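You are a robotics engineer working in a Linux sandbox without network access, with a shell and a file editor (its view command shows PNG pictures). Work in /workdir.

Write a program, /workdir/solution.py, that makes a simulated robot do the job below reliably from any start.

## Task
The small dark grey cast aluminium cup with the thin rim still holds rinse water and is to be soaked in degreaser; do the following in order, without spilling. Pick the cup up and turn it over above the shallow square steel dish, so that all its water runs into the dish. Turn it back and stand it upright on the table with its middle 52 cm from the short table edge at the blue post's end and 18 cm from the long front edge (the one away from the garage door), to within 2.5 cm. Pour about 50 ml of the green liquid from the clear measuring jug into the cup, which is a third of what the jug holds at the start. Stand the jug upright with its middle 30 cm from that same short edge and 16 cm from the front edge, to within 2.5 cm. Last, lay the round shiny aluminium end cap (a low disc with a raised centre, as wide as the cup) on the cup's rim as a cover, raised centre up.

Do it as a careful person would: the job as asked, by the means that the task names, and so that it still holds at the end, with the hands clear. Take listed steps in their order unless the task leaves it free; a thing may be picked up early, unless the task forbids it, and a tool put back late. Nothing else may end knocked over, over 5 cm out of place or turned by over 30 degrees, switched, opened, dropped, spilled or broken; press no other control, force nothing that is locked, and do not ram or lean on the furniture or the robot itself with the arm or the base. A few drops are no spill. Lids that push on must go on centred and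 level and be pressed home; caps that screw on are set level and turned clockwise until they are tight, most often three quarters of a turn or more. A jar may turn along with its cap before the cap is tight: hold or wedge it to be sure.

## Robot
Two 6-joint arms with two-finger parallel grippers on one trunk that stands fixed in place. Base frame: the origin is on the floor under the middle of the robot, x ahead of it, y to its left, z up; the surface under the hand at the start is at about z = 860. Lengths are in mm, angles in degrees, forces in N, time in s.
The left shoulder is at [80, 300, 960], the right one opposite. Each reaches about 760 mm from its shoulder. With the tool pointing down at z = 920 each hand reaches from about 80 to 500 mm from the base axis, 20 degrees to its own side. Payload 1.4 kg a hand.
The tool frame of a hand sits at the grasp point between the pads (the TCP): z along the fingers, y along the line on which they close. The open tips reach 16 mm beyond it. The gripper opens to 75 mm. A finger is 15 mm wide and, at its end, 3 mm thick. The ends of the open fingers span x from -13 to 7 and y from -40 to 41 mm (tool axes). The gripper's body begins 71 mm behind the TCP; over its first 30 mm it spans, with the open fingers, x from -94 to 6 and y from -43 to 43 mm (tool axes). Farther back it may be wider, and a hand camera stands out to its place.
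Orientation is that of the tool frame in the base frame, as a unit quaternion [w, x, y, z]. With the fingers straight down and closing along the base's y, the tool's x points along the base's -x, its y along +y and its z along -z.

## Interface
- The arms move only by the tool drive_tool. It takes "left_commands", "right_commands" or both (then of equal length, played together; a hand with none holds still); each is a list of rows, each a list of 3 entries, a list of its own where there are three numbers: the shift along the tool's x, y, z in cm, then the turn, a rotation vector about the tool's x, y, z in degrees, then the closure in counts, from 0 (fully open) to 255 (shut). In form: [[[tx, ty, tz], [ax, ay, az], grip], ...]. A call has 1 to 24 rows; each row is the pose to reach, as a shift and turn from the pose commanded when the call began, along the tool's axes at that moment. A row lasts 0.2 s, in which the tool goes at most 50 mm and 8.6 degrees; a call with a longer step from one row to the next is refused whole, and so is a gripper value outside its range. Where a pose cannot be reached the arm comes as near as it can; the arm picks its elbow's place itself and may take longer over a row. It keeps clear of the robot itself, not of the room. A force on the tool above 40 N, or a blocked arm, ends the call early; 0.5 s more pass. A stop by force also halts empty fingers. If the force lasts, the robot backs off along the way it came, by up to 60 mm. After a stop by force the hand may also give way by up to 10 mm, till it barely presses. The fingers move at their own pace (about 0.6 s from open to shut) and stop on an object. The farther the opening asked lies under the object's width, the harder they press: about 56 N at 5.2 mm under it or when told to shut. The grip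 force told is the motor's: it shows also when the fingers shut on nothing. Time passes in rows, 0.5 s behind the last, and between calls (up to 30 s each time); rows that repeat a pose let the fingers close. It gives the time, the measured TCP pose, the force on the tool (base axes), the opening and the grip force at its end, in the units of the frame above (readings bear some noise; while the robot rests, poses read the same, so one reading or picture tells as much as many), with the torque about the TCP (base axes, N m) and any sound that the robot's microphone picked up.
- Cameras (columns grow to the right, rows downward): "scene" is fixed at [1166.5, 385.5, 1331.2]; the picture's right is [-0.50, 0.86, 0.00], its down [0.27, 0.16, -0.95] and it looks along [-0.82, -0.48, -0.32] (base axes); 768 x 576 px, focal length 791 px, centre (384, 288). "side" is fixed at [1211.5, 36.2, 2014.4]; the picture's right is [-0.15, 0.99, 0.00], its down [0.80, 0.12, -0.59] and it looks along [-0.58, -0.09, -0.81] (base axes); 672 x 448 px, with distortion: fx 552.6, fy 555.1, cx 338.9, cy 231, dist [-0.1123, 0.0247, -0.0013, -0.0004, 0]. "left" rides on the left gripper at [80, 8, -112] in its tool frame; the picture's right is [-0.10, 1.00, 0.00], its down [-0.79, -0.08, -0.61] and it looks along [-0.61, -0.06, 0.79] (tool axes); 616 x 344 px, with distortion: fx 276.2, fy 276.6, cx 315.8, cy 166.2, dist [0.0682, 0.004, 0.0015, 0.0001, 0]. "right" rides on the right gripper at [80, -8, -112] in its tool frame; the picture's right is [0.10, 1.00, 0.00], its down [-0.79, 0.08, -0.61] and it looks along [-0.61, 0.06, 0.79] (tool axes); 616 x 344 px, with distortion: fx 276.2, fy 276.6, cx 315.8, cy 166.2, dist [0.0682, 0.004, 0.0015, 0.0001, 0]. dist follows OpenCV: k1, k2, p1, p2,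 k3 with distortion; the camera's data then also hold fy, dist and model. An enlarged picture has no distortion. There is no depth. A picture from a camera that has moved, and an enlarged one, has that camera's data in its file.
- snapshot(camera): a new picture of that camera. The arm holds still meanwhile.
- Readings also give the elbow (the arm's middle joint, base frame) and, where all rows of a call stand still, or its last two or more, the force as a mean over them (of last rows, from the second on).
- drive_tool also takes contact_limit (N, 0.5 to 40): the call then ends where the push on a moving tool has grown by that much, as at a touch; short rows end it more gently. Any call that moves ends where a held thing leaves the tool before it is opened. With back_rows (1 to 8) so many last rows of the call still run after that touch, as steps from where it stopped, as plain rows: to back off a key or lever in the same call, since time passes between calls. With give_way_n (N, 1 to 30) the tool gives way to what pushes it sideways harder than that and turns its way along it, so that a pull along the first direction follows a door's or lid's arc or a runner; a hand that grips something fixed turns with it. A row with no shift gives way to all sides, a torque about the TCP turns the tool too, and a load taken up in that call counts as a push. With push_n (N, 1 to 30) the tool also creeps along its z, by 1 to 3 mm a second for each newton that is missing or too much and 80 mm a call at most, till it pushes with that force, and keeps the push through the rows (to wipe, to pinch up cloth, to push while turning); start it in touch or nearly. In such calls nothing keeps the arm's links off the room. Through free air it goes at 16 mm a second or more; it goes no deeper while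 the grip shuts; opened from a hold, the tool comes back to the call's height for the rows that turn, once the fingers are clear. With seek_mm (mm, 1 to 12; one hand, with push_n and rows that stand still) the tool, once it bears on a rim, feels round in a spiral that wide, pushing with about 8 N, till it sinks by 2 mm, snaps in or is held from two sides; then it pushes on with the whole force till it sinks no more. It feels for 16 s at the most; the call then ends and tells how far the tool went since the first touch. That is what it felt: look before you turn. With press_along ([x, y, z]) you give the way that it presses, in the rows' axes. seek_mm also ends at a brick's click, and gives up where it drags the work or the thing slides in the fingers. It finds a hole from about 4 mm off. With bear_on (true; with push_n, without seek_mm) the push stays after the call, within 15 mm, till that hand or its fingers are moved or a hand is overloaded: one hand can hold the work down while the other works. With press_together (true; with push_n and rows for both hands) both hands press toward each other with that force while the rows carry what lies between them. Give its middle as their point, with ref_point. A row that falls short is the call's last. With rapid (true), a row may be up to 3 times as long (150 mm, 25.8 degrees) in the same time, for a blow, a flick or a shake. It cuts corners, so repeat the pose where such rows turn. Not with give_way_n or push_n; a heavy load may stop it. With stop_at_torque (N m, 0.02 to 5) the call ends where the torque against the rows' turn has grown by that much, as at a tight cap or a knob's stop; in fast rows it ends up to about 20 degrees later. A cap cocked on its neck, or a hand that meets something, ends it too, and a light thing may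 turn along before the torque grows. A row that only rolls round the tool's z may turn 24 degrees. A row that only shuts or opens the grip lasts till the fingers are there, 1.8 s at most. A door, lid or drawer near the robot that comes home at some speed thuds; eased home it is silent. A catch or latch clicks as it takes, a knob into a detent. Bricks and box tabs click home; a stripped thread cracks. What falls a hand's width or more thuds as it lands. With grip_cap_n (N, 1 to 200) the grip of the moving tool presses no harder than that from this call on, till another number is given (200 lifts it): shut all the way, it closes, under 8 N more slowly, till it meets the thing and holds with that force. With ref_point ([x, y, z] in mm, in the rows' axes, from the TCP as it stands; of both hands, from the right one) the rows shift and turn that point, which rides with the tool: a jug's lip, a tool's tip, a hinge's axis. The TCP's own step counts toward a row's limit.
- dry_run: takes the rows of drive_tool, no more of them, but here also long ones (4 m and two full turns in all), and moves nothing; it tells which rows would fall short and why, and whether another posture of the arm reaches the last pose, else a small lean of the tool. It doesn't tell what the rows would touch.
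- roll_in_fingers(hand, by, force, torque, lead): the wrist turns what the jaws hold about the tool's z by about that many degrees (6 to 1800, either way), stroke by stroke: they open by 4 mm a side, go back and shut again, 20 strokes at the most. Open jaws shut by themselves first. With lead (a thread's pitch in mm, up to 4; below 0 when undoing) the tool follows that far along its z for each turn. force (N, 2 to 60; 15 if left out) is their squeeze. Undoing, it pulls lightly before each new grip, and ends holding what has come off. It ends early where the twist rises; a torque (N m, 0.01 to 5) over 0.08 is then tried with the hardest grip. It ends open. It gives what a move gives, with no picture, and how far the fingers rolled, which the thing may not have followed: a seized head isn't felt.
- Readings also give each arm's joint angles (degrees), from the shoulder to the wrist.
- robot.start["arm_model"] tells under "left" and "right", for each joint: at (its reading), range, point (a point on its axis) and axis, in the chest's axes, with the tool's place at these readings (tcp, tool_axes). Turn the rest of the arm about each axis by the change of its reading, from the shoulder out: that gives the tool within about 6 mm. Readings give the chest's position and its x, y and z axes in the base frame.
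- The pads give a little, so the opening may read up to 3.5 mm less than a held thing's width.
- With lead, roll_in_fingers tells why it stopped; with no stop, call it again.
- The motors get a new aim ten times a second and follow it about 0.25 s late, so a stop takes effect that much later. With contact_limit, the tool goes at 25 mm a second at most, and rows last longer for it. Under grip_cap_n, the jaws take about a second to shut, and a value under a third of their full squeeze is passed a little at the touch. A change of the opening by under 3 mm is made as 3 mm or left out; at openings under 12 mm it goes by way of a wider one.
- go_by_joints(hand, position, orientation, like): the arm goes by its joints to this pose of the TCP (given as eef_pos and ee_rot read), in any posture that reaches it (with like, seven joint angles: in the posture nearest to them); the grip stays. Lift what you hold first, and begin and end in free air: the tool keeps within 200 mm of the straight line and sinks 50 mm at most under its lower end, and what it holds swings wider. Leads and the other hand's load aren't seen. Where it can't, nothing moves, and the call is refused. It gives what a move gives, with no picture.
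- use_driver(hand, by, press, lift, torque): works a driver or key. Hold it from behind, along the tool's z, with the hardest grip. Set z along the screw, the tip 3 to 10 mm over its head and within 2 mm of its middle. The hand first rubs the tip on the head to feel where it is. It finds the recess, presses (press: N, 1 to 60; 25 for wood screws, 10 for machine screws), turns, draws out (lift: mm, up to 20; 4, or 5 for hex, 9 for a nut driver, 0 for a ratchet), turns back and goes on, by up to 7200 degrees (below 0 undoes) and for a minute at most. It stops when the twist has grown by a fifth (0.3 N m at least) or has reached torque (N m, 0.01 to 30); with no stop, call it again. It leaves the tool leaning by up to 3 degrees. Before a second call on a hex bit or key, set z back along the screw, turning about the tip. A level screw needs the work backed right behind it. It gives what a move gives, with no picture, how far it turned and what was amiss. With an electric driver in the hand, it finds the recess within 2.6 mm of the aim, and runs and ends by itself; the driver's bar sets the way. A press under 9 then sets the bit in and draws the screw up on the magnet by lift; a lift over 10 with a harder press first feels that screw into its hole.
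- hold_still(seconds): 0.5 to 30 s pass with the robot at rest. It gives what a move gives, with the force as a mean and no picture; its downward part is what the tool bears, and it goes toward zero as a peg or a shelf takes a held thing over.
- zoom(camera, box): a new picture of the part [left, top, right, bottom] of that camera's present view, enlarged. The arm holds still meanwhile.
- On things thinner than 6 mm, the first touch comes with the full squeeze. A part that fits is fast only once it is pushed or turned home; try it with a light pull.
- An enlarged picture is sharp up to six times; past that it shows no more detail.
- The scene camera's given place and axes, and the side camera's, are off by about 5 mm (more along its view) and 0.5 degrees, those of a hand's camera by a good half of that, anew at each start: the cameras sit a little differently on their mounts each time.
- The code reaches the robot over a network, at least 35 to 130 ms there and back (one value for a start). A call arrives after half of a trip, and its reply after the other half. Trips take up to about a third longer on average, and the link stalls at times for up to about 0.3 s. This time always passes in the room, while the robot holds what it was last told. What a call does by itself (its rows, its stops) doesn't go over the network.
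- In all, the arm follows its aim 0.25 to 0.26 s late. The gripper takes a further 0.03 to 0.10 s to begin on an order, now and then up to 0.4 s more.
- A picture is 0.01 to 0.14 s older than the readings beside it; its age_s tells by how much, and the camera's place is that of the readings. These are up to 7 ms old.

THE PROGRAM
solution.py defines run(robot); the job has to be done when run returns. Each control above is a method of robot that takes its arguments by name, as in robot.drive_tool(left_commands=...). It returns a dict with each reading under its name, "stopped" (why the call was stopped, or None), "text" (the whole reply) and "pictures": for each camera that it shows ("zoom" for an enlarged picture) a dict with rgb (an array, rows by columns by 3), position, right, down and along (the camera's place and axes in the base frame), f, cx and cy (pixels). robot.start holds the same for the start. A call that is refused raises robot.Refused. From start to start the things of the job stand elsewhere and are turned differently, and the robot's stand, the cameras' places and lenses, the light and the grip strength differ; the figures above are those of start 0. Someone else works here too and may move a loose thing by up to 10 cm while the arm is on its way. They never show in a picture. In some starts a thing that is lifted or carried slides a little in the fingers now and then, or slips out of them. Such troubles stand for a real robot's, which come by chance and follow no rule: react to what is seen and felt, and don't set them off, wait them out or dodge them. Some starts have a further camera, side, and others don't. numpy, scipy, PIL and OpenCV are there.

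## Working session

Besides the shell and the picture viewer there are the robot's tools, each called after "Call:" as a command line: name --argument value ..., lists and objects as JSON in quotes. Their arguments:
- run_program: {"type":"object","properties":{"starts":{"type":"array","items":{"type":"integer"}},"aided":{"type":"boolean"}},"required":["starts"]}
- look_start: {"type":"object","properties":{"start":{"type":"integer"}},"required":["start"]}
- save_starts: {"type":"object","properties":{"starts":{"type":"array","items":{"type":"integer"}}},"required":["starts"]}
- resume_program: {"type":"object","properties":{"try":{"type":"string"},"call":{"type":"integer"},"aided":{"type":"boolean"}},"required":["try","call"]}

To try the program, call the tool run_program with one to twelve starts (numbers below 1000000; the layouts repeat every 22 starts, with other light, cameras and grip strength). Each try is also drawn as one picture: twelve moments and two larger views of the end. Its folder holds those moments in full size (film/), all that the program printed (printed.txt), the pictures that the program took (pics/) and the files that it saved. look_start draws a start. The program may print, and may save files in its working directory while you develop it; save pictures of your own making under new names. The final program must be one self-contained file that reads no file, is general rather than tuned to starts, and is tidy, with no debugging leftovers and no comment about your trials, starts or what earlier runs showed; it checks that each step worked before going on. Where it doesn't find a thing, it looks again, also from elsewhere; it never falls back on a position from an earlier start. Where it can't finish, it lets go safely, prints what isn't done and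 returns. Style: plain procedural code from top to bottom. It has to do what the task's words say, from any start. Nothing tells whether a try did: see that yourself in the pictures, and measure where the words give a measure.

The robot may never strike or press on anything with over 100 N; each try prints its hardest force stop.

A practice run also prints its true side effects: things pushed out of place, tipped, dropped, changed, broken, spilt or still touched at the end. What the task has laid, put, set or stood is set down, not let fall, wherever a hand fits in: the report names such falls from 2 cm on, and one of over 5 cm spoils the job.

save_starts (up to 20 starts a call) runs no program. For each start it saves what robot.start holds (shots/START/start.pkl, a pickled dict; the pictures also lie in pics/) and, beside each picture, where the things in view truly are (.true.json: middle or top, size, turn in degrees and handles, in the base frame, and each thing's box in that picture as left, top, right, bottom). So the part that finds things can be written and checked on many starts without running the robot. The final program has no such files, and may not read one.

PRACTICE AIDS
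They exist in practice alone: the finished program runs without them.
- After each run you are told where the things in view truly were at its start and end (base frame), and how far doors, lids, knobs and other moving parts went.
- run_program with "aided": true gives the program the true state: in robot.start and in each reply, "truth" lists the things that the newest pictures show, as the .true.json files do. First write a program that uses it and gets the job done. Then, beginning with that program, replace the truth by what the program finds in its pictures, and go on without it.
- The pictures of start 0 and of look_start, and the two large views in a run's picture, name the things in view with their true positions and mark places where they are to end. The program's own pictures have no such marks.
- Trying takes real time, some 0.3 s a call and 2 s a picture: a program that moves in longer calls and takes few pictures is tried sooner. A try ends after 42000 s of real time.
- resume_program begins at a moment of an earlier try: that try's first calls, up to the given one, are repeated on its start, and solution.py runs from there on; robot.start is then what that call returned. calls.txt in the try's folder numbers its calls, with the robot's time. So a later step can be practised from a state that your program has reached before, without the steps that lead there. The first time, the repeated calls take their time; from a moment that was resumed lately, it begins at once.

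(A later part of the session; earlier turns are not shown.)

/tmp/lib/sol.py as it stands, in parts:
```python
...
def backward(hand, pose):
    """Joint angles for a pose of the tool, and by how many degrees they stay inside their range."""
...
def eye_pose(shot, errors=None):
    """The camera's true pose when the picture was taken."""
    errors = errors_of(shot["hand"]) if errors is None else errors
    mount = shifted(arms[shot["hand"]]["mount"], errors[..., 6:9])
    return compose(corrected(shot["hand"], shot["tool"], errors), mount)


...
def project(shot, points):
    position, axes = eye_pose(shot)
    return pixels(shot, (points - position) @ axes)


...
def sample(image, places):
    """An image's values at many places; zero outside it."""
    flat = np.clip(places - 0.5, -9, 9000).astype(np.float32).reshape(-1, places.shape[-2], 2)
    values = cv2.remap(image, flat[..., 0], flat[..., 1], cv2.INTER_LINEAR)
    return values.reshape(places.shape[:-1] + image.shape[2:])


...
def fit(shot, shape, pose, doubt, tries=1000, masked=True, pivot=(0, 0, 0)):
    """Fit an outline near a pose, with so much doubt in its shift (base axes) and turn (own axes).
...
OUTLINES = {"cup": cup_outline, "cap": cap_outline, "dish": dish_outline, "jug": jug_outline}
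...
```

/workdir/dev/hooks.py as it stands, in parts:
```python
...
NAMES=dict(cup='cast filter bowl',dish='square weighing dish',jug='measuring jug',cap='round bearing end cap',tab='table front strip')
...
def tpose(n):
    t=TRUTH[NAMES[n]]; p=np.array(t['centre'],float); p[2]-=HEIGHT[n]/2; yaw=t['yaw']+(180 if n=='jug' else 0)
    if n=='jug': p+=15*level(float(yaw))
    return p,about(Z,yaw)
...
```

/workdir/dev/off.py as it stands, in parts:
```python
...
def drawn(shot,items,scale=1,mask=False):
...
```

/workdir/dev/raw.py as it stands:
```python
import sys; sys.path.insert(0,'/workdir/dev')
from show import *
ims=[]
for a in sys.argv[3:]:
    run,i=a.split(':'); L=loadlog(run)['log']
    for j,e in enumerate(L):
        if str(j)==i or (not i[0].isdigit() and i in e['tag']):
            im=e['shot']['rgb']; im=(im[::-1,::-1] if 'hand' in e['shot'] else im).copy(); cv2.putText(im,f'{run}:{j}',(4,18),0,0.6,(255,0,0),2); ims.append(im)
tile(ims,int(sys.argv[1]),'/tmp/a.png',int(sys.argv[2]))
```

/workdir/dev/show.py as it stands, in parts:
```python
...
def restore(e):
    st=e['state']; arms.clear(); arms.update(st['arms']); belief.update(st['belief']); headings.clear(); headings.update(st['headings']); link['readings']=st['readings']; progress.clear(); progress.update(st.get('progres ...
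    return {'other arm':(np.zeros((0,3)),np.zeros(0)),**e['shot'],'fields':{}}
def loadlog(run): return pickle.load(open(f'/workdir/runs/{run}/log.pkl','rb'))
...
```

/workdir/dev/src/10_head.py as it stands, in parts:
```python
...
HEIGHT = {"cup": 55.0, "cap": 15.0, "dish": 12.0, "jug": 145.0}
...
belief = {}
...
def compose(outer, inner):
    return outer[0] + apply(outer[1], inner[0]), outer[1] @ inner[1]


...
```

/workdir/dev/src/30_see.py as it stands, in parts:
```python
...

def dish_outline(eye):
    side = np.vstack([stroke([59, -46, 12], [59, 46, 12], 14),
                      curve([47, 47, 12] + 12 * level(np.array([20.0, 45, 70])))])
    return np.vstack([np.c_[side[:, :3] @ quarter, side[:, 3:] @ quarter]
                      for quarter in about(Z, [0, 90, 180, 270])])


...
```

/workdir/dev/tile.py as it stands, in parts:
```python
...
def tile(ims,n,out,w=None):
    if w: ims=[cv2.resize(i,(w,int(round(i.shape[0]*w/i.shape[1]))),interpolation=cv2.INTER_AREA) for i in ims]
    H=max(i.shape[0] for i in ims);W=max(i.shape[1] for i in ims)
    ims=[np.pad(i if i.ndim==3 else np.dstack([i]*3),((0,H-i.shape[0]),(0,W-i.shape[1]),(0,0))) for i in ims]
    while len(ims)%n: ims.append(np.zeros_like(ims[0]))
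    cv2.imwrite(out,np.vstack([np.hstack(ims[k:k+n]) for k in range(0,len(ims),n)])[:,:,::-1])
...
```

```bash
cd /workdir/dev; cat > /tmp/q7.py <<'EOF'
import sys; sys.path.insert(0,'/workdir/dev')
from t_kin import *
run='017_start9'; L=loadlog(run)['log']; ims=[]
x=np.array([0.2,0.4,0.4,9.9,2.1,-1.3,-1.2,1.5,-4.3,39.5,-6.5,-11.7])
for i in map(int,sys.argv[1:]):
    k=restore(L[i]); T=L[i]['state']['truth']; belief['mean']=belief['mean'].copy(); belief['mean'][12:24]=x
    P={n:(np.r_[tpose(T,n)[0][:2],T[NAMES[n]]['centre'][2]-HEIGHT[n]/2],tpose(T,n)[1]) for n in('cup','cap','dish')}
    im=drawn(k,[(OUTLINES[n],P[n]) for n in P],2)[::-1,::-1].copy(); cv2.putText(im,str(i),(4,28),0,1,(255,0,0),2); ims.append(im)
    o=f'{i}'
    for n in P:
        r=fit(k,OUTLINES[n],P[n],[10,10,0.01,0,0,0],2000); o+=f' {n} {(r[0][0]-P[n][0])[:2].round(1)} q{r[1]:.2f} s{r[2]:.1f}'
    print(o,backward('right',k['tool'])[0].round())
tile(ims,2,'/tmp/a.png',800)
EOF
python /tmp/q7.py 4 5 6 7 12 14 141 149
```

```text
4 cup [-3.7 -1.6] q0.67 s1.0 cap [-10.2  -6.6] q0.32 s0.6 dish [4.3 3.4] q0.71 s0.3 [32.  6. 69. 80. -0.  0.]
5 cup [-2.5 -6.7] q0.68 s1.0 cap [-2.2 -1.1] q0.46 s0.5 dish [-4.9 -6.1] q0.49 s0.9 [ 0. -1. 78. 74.  0. -0.]
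6 cup [-10.  -4.] q0.61 s0.3 cap [-17.9  -4.1] q0.30 s0.8 dish [-4.5 -2.7] q0.55 s0.7 [15. -7. 87. 82. -0.  1.]
7 cup [0. 0.] q0.00 s0.0 cap [0. 0.] q0.00 s0.0 dish [-14.9   6.2] q0.49 s0.2 [  0. -14.  97.  82.   0.  -0.]
12 cup [-4.1 -0.7] q0.68 s1.0 cap [-2.7 -1. ] q0.45 s1.0 dish [0. 0.] q0.00 s0.0 [34. 11. 71. 61. -5.  7.]
14 cup [ 9.1 -4.6] q0.66 s1.0 cap [ 5.8 -2.4] q0.45 s1.0 dish [12.4  2.3] q0.52 s0.2 [18. 20. 59. 64. -4.  4.]
141 cup [20.5  1. ] q0.51 s1.0 cap [16.  -1.4] q0.46 s1.0 dish [16.8 19.1] q0.38 s0.1 [23. 27. 44. 70.  5. 18.]
149 cup [2.  6.1] q0.41 s1.0 cap [-1.3  0.8] q0.51 s1.0 dish [0. 0.] q0.00 s0.0 [ 42.  24.  53.  65. -22. -21.]
```

View /tmp/a.png

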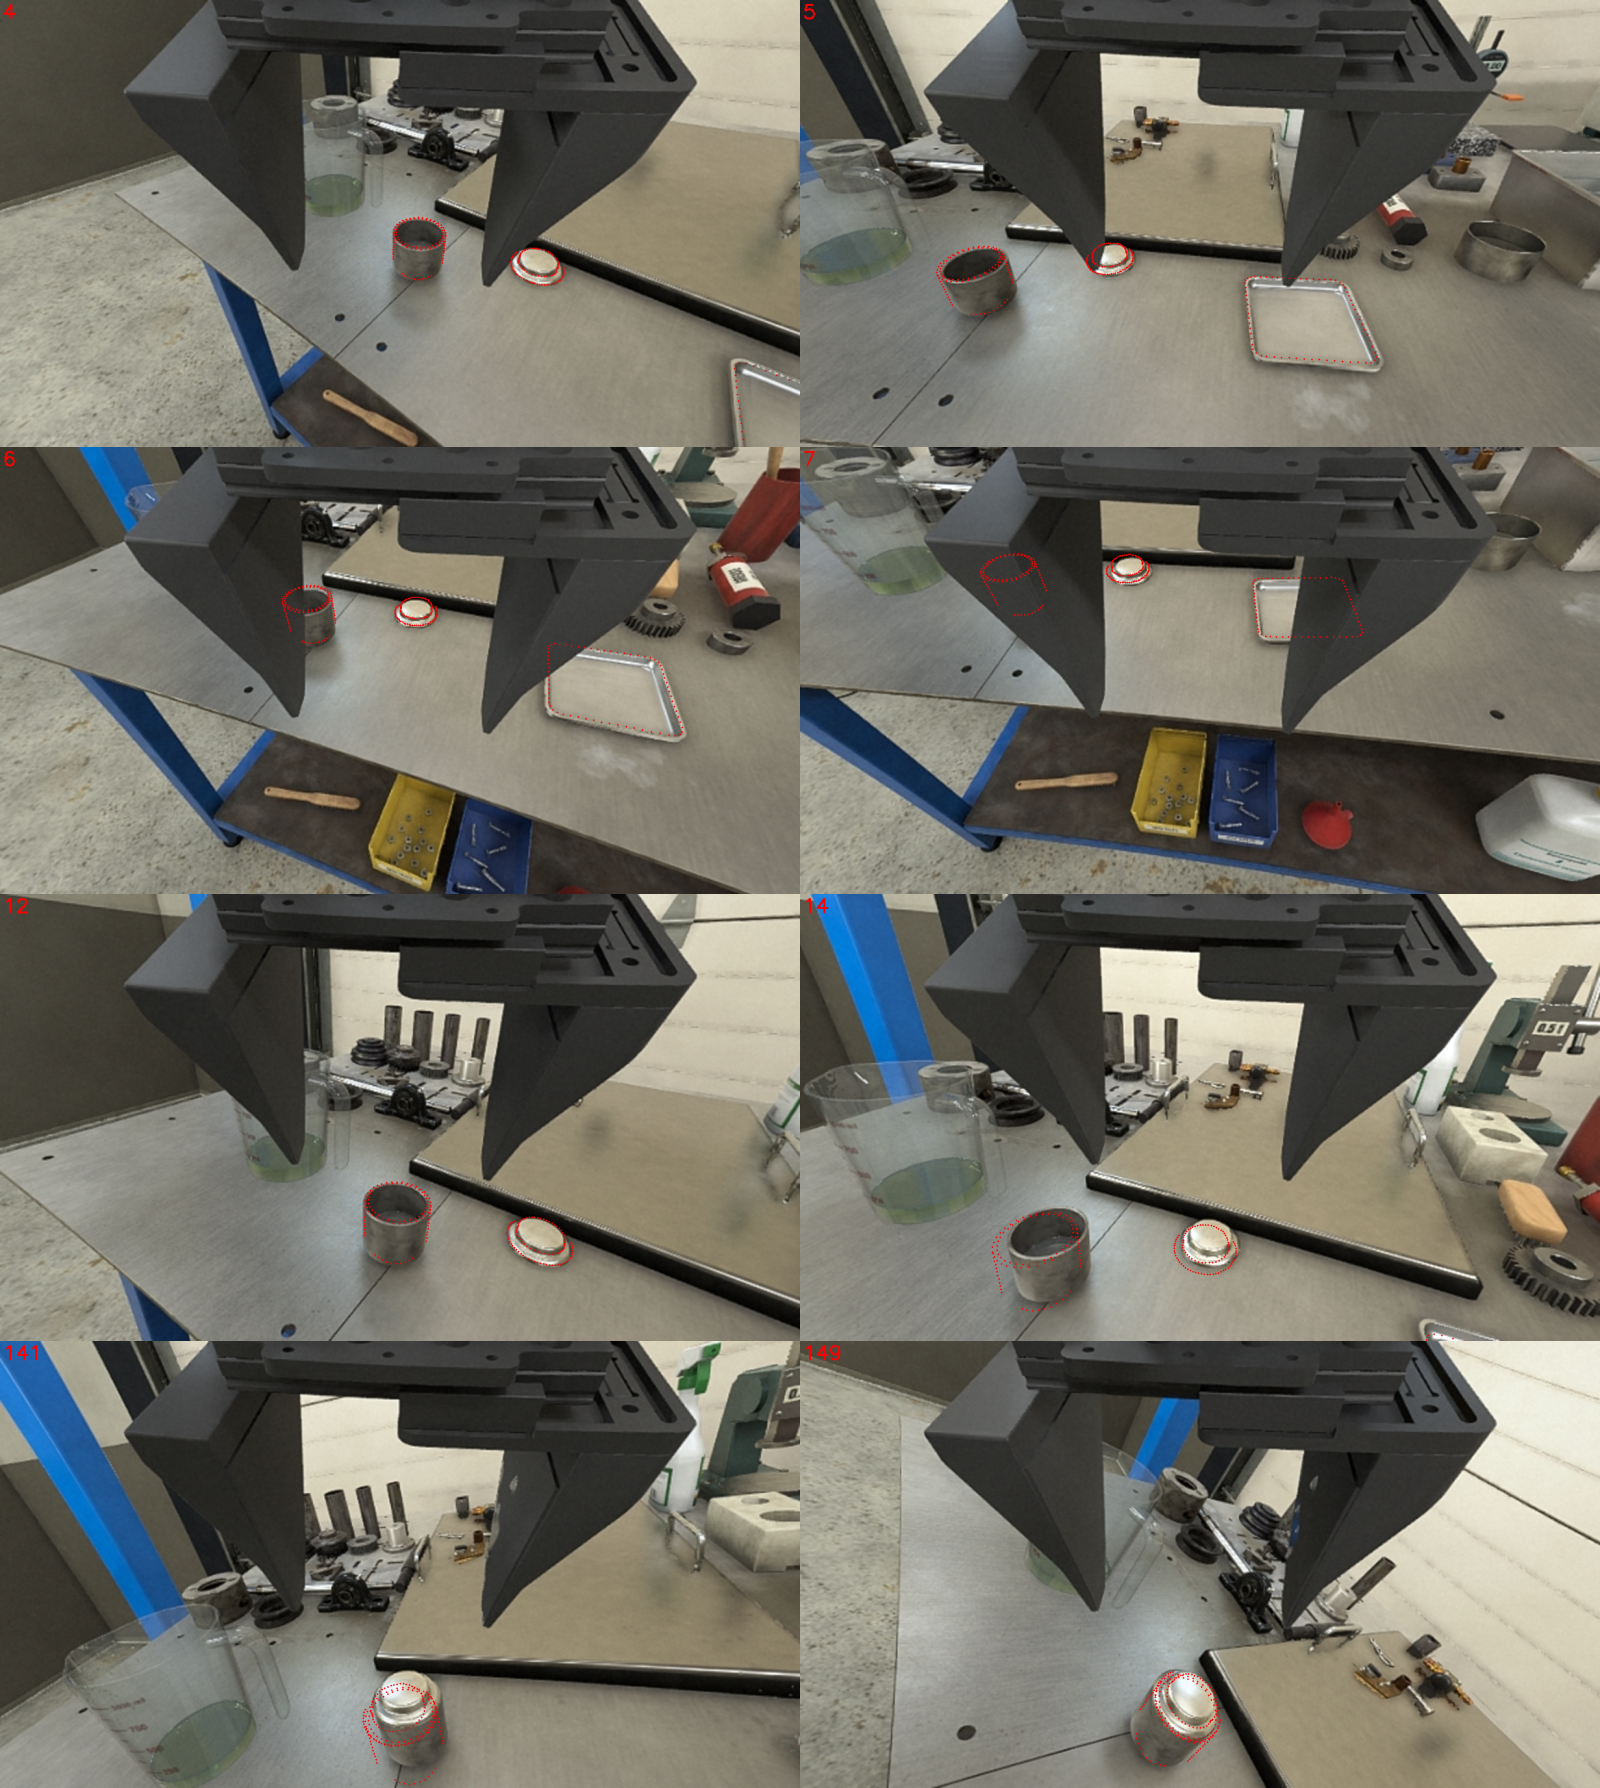

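```bash
cd /workdir/dev; for r in 017_start16 017_start6 017_start14 017_start3; do echo == $r; tac /workdir/runs/$r/dev.txt | awk '{print} /picked right/{exit}' | tac | cut -c1-150 | grep -v "fit .* \(jug\|dish\)" | awk '!(/cap at/ && /fit/ && seen[$4]++==0 && /, [5-9]\.[0-9]\] \[/)' | head -12; done
```

```text
== 017_start16
[331 525.8] picked right err [-0.5, 0.5, -5.3] F [4.6, 1.0, -2.3] open 61.20 cap at [705.2, -187.8, 875.0] tilt 1.08 true 1 cerr [2.0, 1.2, -0.5]
[339 536.5]  fit 105 cap at [672.0, 4.1, 937.1] moved [0.6, -0.4, -0.5] [-0.1, 0.7, 0.0] q 0.56 seen 0.84
[339 536.5]  fit 105 cap at [672.0, 4.1, 937.1] moved [-1.1, -0.1, 0.1] [-0.0, -0.0, -0.0] q 0.56 seen 0.84
[341 536.5]  fit 107 cup at [673.0, 2.7, 861.0] moved [2.2, -0.5, 1.0] [0.0, 0.0, 0.0] q 0.60 seen 0.91
[345 540.2]  fit 109 cap at [672.8, 4.9, 928.0] moved [-0.7, -0.2, 0.3] [0.0, 1.0, 0.1] q 0.55 seen 0.83
[345 540.2]  fit 109 cap at [673.7, 4.9, 928.0] moved [-0.6, -0.1, 0.1] [0.9, -0.7, 0.1] q 0.54 seen 0.84
[347 540.2]  fit 111 cup at [672.2, 2.4, 859.4] moved [0.9, -0.7, -0.6] [0.0, 0.0, 0.0] q 0.55 seen 0.77
[349 544.4] let go right err [2.3, 1.6, 4.6] F [4.7, 2.0, 1.1] open 61.20 cap at [675.9, 5.8, 917.8] tilt 10.19 true 8 cerr [0.8, -0.8, -0.8]
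[355 555.0]  fit 113 cap at [676.1, 10.8, 912.7] moved [0.2, 5.0, -2.3] [0.0, 0.0, 0.0] q 0.67 seen 1.00
[356 560.7] TROUBLE in cover_cup the cap does not lie on the cup's rim
[356 560.7] RECOVER
[368 578.8]  fit 119 cup at [676.9, 9.4, 864.1] moved [5.3, 6.5, 4.1] [0.0, 0.0, 0.0] q 0.45 seen 1.00
== 017_start6
[414 680.0] picked right err [0.5, 0.5, 1.1] F [4.5, 0.8, 0.7] open 61.00 cap at [689.9, -47.8, 879.3] tilt 4.51 true 4 cerr [-1.6, 2.9, -0.2]
[420 688.1]  fit 127 cap at [612.4, 54.8, 930.3] moved [-7.1, 5.7, -7.0] [-8.3, 16.7, 0.1] q 0.41 seen 1.00
[421 688.1]  fit 128 cap at [617.3, 48.6, 945.6] moved [-0.3, 0.8, 0.0] [1.6, -1.9, 0.0] q 0.46 seen 0.86
[421 688.1]  fit 128 cap at [614.8, 55.8, 930.0] moved [2.4, 1.0, -0.3] [0.4, -1.2, 0.0] q 0.44 seen 1.00
[423 688.1]  fit 130 cup at [621.9, 51.7, 861.7] moved [2.9, 3.5, 1.7] [0.0, 0.0, 0.0] q 0.58 seen 0.88
[429 694.6]  fit 131 cap at [612.0, 51.5, 912.5] moved [-8.8, 1.8, -7.6] [-6.4, 12.6, 0.1] q 0.38 seen 1.00
[430 694.6]  fit 132 cap at [622.6, 51.0, 928.4] moved [1.5, 2.0, 0.3] [0.8, -0.5, 0.0] q 0.43 seen 0.89
[430 694.6]  fit 132 cap at [612.3, 50.2, 912.5] moved [0.3, -1.3, -0.0] [-0.1, -2.0, 0.2] q 0.40 seen 1.00
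[432 694.6]  fit 134 cup at [621.9, 50.2, 858.9] moved [2.4, 1.3, -1.1] [0.0, 0.0, 0.0] q 0.59 seen 0.91
[436 700.7] let go right err [0.4, 1.1, 6.6] F [0.6, 0.3, -0.1] open 61.00 cap at [620.3, 50.3, 918.7] tilt 0.76 true 1 cerr [-3.8, 2.3, -0.8]
[442 710.7]  fit 136 cap at [625.0, 50.0, 911.3] moved [4.7, -0.3, -3.7] [0.0, 0.0, 0.0] q 0.63 seen 1.00
[444 717.2] DONE cover_cup
== 017_start14
[286 447.1] picked right err [-0.2, -0.5, 1.1] F [-2.8, -1.4, -1.7] open 61.20 cap at [689.2, -54.2, 880.9] tilt 2.75 true 1 cerr [-0.2, -2.3, -0.6]
[294 456.2]  fit 90 cap at [619.2, 50.9, 939.8] moved [1.4, 0.8, -2.2] [-3.2, 3.9, -0.1] q 0.57 seen 0.89
[294 456.2]  fit 90 cap at [620.8, 52.7, 939.4] moved [0.5, -0.7, 0.2] [-0.6, 0.1, 0.0] q 0.56 seen 0.90
[296 456.2]  fit 92 cup at [618.2, 53.3, 859.5] moved [-0.7, 2.8, -0.5] [0.0, 0.0, 0.0] q 0.59 seen 0.86
[302 462.6]  fit 93 cap at [621.0, 44.1, 910.4] moved [3.1, -6.8, -5.7] [-6.0, 7.0, 0.0] q 0.50 seen 0.99
[303 462.6]  fit 94 cap at [617.6, 51.4, 924.4] moved [1.2, 1.5, -1.8] [-2.6, 3.7, 0.0] q 0.56 seen 0.89
[303 462.6]  fit 94 cap at [620.3, 42.9, 910.7] moved [-0.6, -1.1, 0.3] [0.2, 0.1, -0.0] q 0.51 seen 0.99
[305 462.6]  fit 96 cup at [621.1, 51.2, 858.6] moved [2.3, 0.2, -1.4] [0.0, 0.0, 0.0] q 0.53 seen 0.79
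[310 469.6] let go right err [-0.3, 0.3, 2.9] F [1.3, 0.9, 1.4] open 61.20 cap at [618.8, 51.5, 914.9] tilt 0.11 true 4 cerr [1.8, -1.5, -3.6]
[316 479.7]  fit 98 cap at [618.3, 52.5, 910.5] moved [-0.5, 1.0, -4.5] [0.0, 0.0, 0.0] q 0.57 seen 1.00
[318 486.3] DONE cover_cup
[318 486.3] corner [-0.3, -7.1] jug [ 3.  -0.5] dish [-2.3 -3.9] cup [-0.9 -2.5] cap [-0.7 -1.8]
== 017_start3
[386 577.8] picked right err [0.4, -0.0, 0.8] F [-0.7, 0.5, -2.4] open 60.80 cap at [589.1, -103.2, 878.6] tilt 1.09 true 0 cerr [2.0, -1.2, 0.1]
[394 587.0]  fit 131 cap at [521.4, 0.7, 947.8] moved [0.5, 0.0, 0.0] [-0.2, 0.8, -0.0] q 0.61 seen 0.89
[394 587.0]  fit 131 cap at [521.9, 1.4, 947.5] moved [-0.4, -0.2, 0.1] [-0.8, 0.7, 0.0] q 0.61 seen 0.89
[396 587.0]  fit 133 cup at [521.6, 1.7, 860.9] moved [-0.7, 0.6, 0.9] [0.0, 0.0, 0.0] q 0.72 seen 0.82
[402 592.8]  fit 135 cap at [521.7, 1.1, 926.3] moved [-0.5, -0.0, 0.3] [-0.2, 1.2, 0.0] q 0.58 seen 0.89
[402 592.8]  fit 135 cap at [521.9, 1.3, 926.2] moved [-0.5, -0.5, 0.5] [-1.1, 0.0, 0.0] q 0.58 seen 0.89
[404 592.8]  fit 137 cup at [522.8, 1.3, 859.2] moved [0.5, 0.2, -0.8] [0.0, 0.0, 0.0] q 0.67 seen 0.62
[410 600.9] let go right err [0.2, 0.1, 3.8] F [-1.7, -1.5, 1.2] open 60.80 cap at [522.7, 1.2, 915.8] tilt 0.41 true 0 cerr [-0.3, 0.2, -1.7]
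[416 608.5]  fit 139 cap at [519.1, -1.2, 917.6] moved [-3.6, -2.5, 2.6] [0.0, 0.0, 0.0] q 0.67 seen 1.00
[417 612.4] DONE cover_cup
[417 612.4] corner [1.7, -7.5] jug [3.9 1.2] dish [-1.8 -3.7] cup [-0.6 -0.9] cap [-1.6 -1.3]
```

```bash
cd /workdir/dev; grep -B14 "TROUBLE in dose" /workdir/runs/017_start6/dev.txt | cut -c1-160
```

```text
[142 243.2] DONE stand cup
[142 243.2] corner [1.1, -8.9] jug [2.2 1.8] dish [-1.8 -1.7] cup [-3.6 -0.7] cap [-2.1  2.5]
[143 247.8] PICK jug
[151 256.6]  fit 47 jug at [682.3, 370.8, 862.3] moved [0.1, -3.0, 2.3] [0.0, -0.0, -0.4] q 0.45 seen 0.70
[155 259.7]  fit 49 jug at [681.9, 372.8, 860.5] moved [-0.5, 0.9, 0.5] [0.0, 0.0, 1.2] q 0.50 seen 0.66
[169 283.1]  fit 50 jug at [674.6, 373.2, 869.5] moved [0.6, 6.6, 8.1] [1.3, -0.3, 3.9] q 0.47 seen 0.38
[170 283.1]  fit 51 jug at [673.3, 368.0, 870.3] moved [-0.7, 1.5, 0.9] [0.4, -0.6, 4.1] q 0.51 seen 0.37
[170 283.1]  fit 51 jug at [672.9, 368.9, 869.4] moved [-1.6, -4.3, -0.0] [-1.4, 0.4, 0.4] q 0.52 seen 0.37
[170 283.1] picked left err [-4.0, -1.0, -9.8] F [0.1, -1.2, -4.7] open 9.50 jug at [673.3, 368.0, 870.3] tilt 1.84 true 4 cerr [-2.6, 0.7, 5.0]
[182 318.6]  fit 53 cup at [618.9, 46.3, 862.7] moved [1.0, -1.0, 2.7] [0.0, 0.0, 0.0] q 0.54 seen 1.00
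[183 319.8] tip 0 left err [1.2, -0.9, 2.1] F [-2.5, 2.7, -2.5] open 9.60 jug at [529.2, -19.4, 888.9] tilt 0.75 true 12 cerr [-6.0, 10.1, 20.2]
[188 323.6]  fit 54 jug at [526.0, -15.6, 867.8] moved [-3.0, 3.2, -12.7] [9.9, 7.8, -7.2] q 0.47 seen 0.77
[189 323.6]  fit 55 jug at [527.0, -25.1, 882.6] moved [-1.1, -4.9, -4.9] [2.5, 6.3, -5.3] q 0.26 seen 0.75
[189 323.6]  fit 55 jug at [526.1, -15.0, 868.2] moved [0.1, 0.7, 0.5] [0.1, 0.0, 0.1] q 0.50 seen 0.78
[189 323.6] TROUBLE in dose the jug is not seen beside the cup
```

```bash
cd /workdir/dev; awk '/PICK cap/{f=1} f' /workdir/runs/017_start6/dev.txt | cut -c1-130 | head -11;  python show.py 017_start6 3 520 122 124 126 128 132 134 017_start16:109 017_start16:111 017_start14:94
```

```text
[383 652.7] PICK cap
[389 659.6]  fit 118 cap at [688.7, -52.5, 858.6] moved [1.3, -4.0, -1.4] [0.0, 0.0, 0.0] q 0.58 seen 1.00
[396 665.4]  fit 120 cap at [687.7, -49.0, 859.2] moved [0.5, 0.1, -0.8] [0.0, 0.0, 0.0] q 0.50 seen 1.00
[403 671.0]  fit 122 cap at [689.0, -50.7, 859.8] moved [1.8, -1.5, -0.2] [0.0, 0.0, 0.0] q 0.61 seen 1.00
[406 673.8]  fit 123 cap at [692.5, -47.7, 859.6] moved [4.9, 1.4, 7.3] [0.2, -1.2, -0.0] q 0.58 seen 0.89
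[407 673.8]  fit 124 cap at [687.5, -48.2, 860.3] moved [-0.1, 0.9, 0.0] [0.5, -0.2, 0.0] q 0.63 seen 0.88
[407 673.8]  fit 124 cap at [694.3, -46.9, 859.4] moved [1.8, 0.8, -0.2] [0.0, -0.2, -0.0] q 0.61 seen 0.90
[413 680.0]  fit 125 cap at [694.8, -46.1, 878.8] moved [6.9, 2.4, 7.2] [1.4, -4.7, -0.1] q 0.53 seen 0.89
[414 680.0]  fit 126 cap at [689.9, -47.8, 879.3] moved [2.1, 0.7, -0.3] [1.1, -2.6, -0.0] q 0.55 seen 0.88
[414 680.0]  fit 126 cap at [694.2, -47.1, 878.8] moved [-0.6, -0.9, 0.0] [-1.1, 0.8, -0.1] q 0.53 seen 0.90
[414 680.0] picked right err [0.5, 0.5, 1.1] F [4.5, 0.8, 0.7] open 61.00 cap at [689.9, -47.8, 879.3] tilt 4.51 true 4 cerr [-1.6
```

View /tmp/a.png

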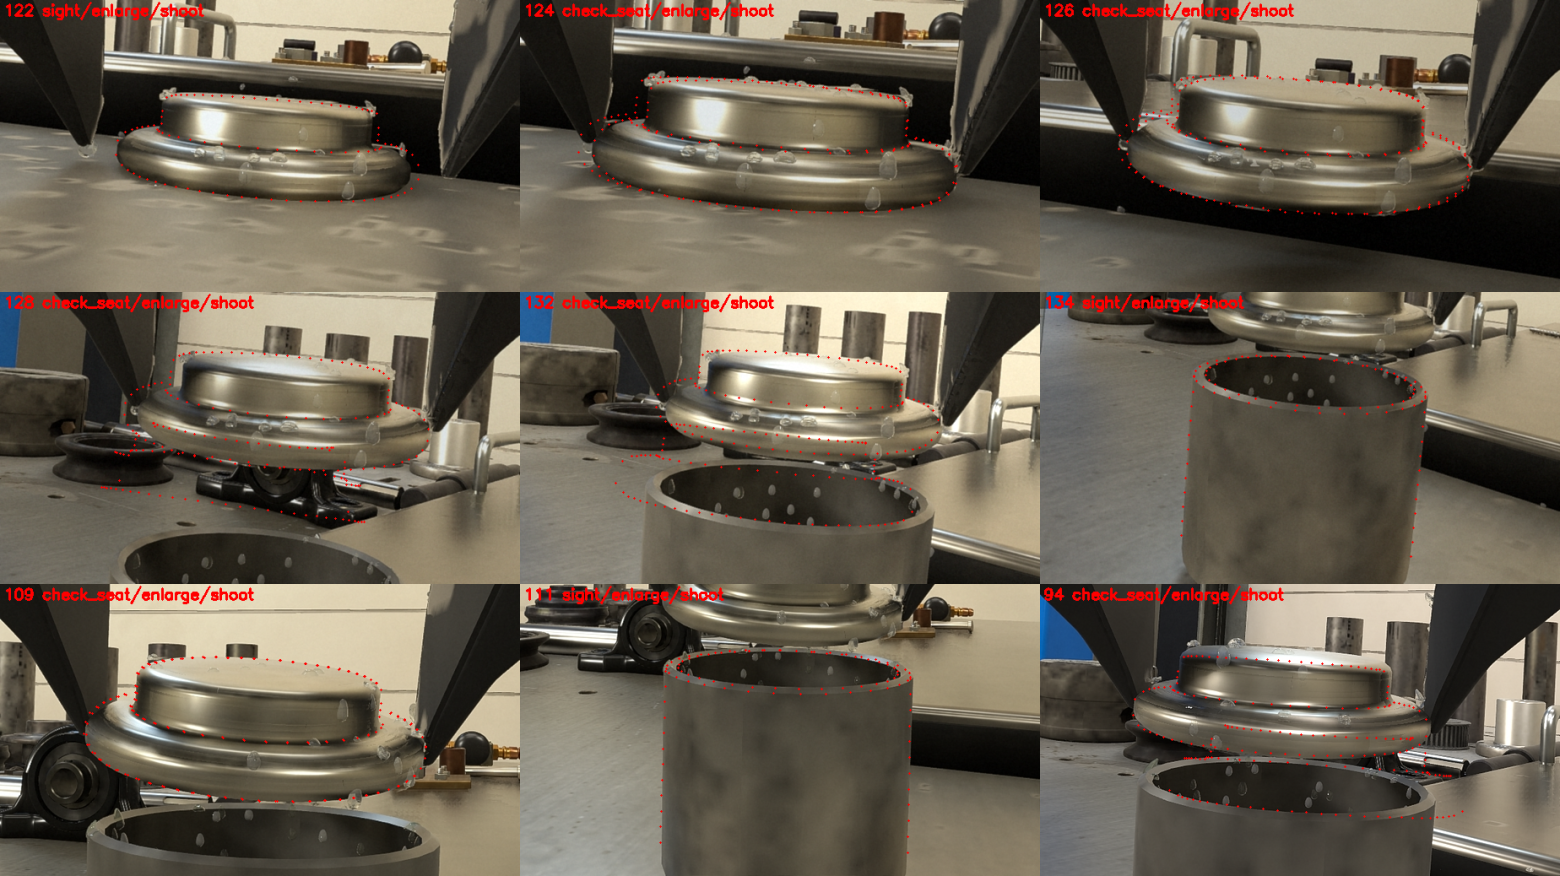

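```bash
cd /workdir/dev; python - <<'EOF'
from show import *
for run in ('017_start6','017_start14'):
    L=loadlog(run)['log']
    print(run,' '.join(f"{i}:{e['fits'][-1][0][:-8]}" for i,e in enumerate(L) if e.get('fits') and 'sight' in e['tag']))
EOF
python raw.py 3 520 017_start6:26 017_start6:36 017_start6:38 017_start6:42 017_start6:43 017_start6:44 017_start6:45 017_start6:115 017_start6:116
```

```text
017_start6 9:jug 11:dish 13:cup 15:cap 17:cap 19:cup 21:cup 23:cup 29:dish 37:cup 39:dish 41:cup 43:cap 45:jug 47:jug 49:jug 53:cup 57:dish 59:cup 61:cap 67:jug 69:dish 71:cup 73:cap 75:dish 77:cup 79:cap 81:jug 83:jug 85:jug 89:cup 108:jug 110:jug 112:dish 114:cup 116:cap 118:cap 120:cap 122:cap 130:cup 134:cup 136:cap
017_start14 9:jug 11:dish 13:cup 15:cap 17:cup 19:cup 21:cup 27:dish 35:cup 37:dish 39:cup 41:cap 43:jug 45:jug 47:jug 51:cup 70:jug 72:jug 74:dish 76:cup 78:cap 80:cap 82:cap 84:cap 92:cup 96:cup 98:cap
```

View /tmp/a.png

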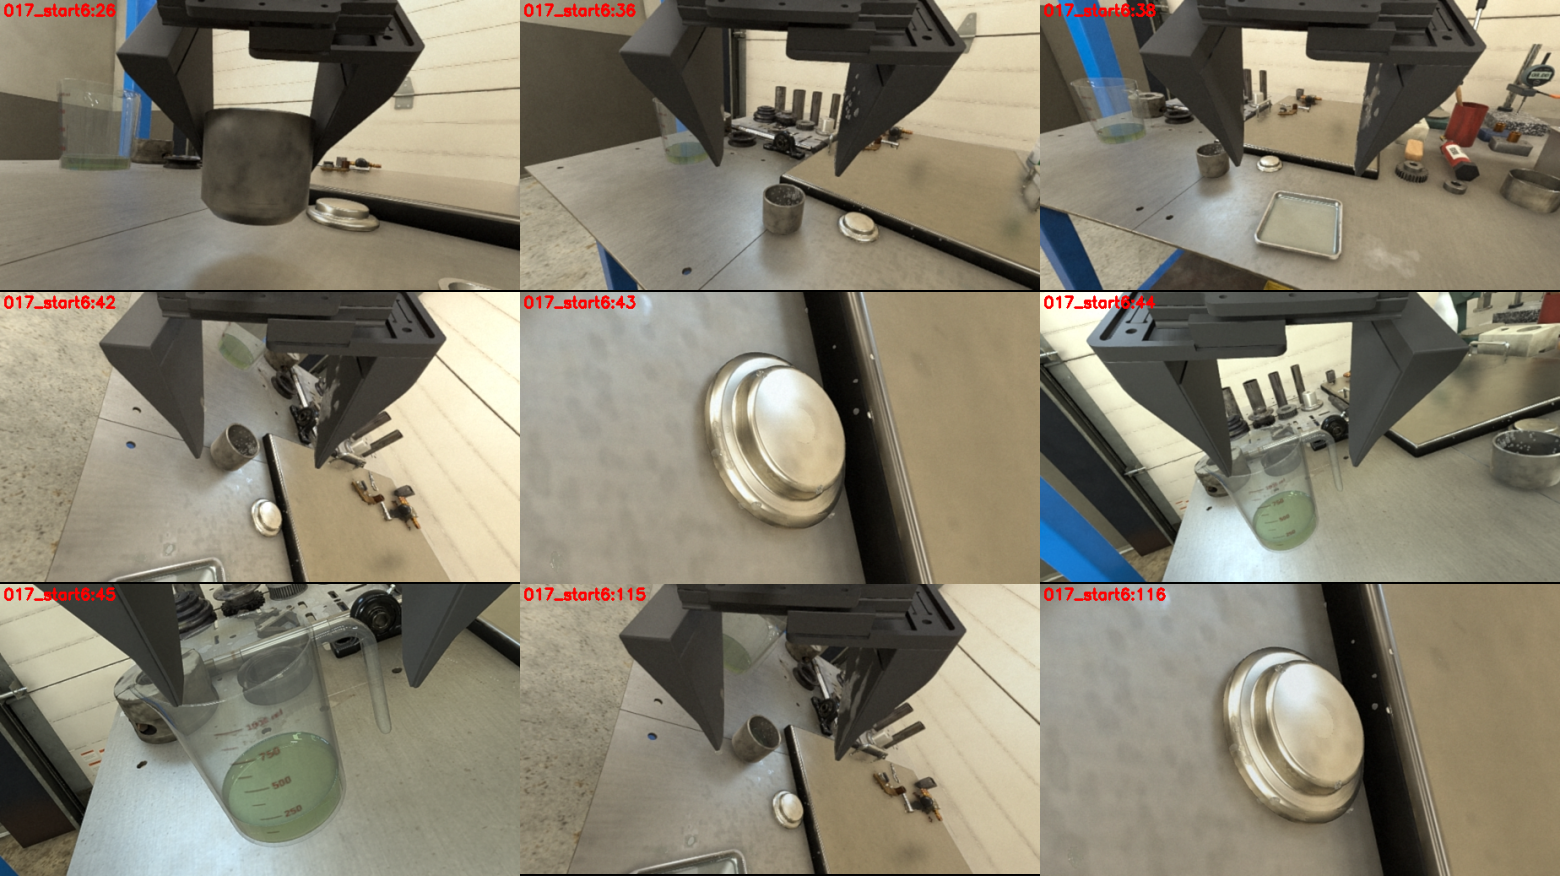

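```bash
cd /workdir/dev; cat > /tmp/q8.py <<'EOF'
import sys; sys.path.insert(0,'/workdir/dev')
from show import *
ims=[]
for run in sys.argv[1:]:
    L=loadlog(run)['log']
    idx=[i for i,e in enumerate(L) if e.get('fits') and e['fits'][-1][0]=='dish_outline' and e['shot']['hand']=='right']
    late=[i for i in idx if i>30][0]
    out=[]
    for i in (idx[0]-1,late-1):
        k=restore(L[i]); restore(L[i+2]); T=L[i+1]['state']['truth']; f=L[i+1]['fits'][-1]; c=compose(eye_pose(k),f[1])[0]
        g=np.stack(np.meshgrid(np.linspace(200,-200,400),np.linspace(200,-200,400),[0]),-1).reshape(400,400,3)[...,[1,0,2]]
        out.append(sample(k['rgb'].astype(np.float32),project(k,c+g)))
    im=np.hstack([out[1],np.clip(128+400*np.log((out[1]+10)/(out[0]+10)),0,255)]).astype(np.uint8); cv2.putText(im,run,(4,18),0,0.6,(255,0,0),2); ims.append(im)
tile(ims,2,'/tmp/a.png',800)
EOF
python /tmp/q8.py 016_start9 017_start9 017_start6 017_start14 017_start16 017_start3
```

```text
(no output)
```

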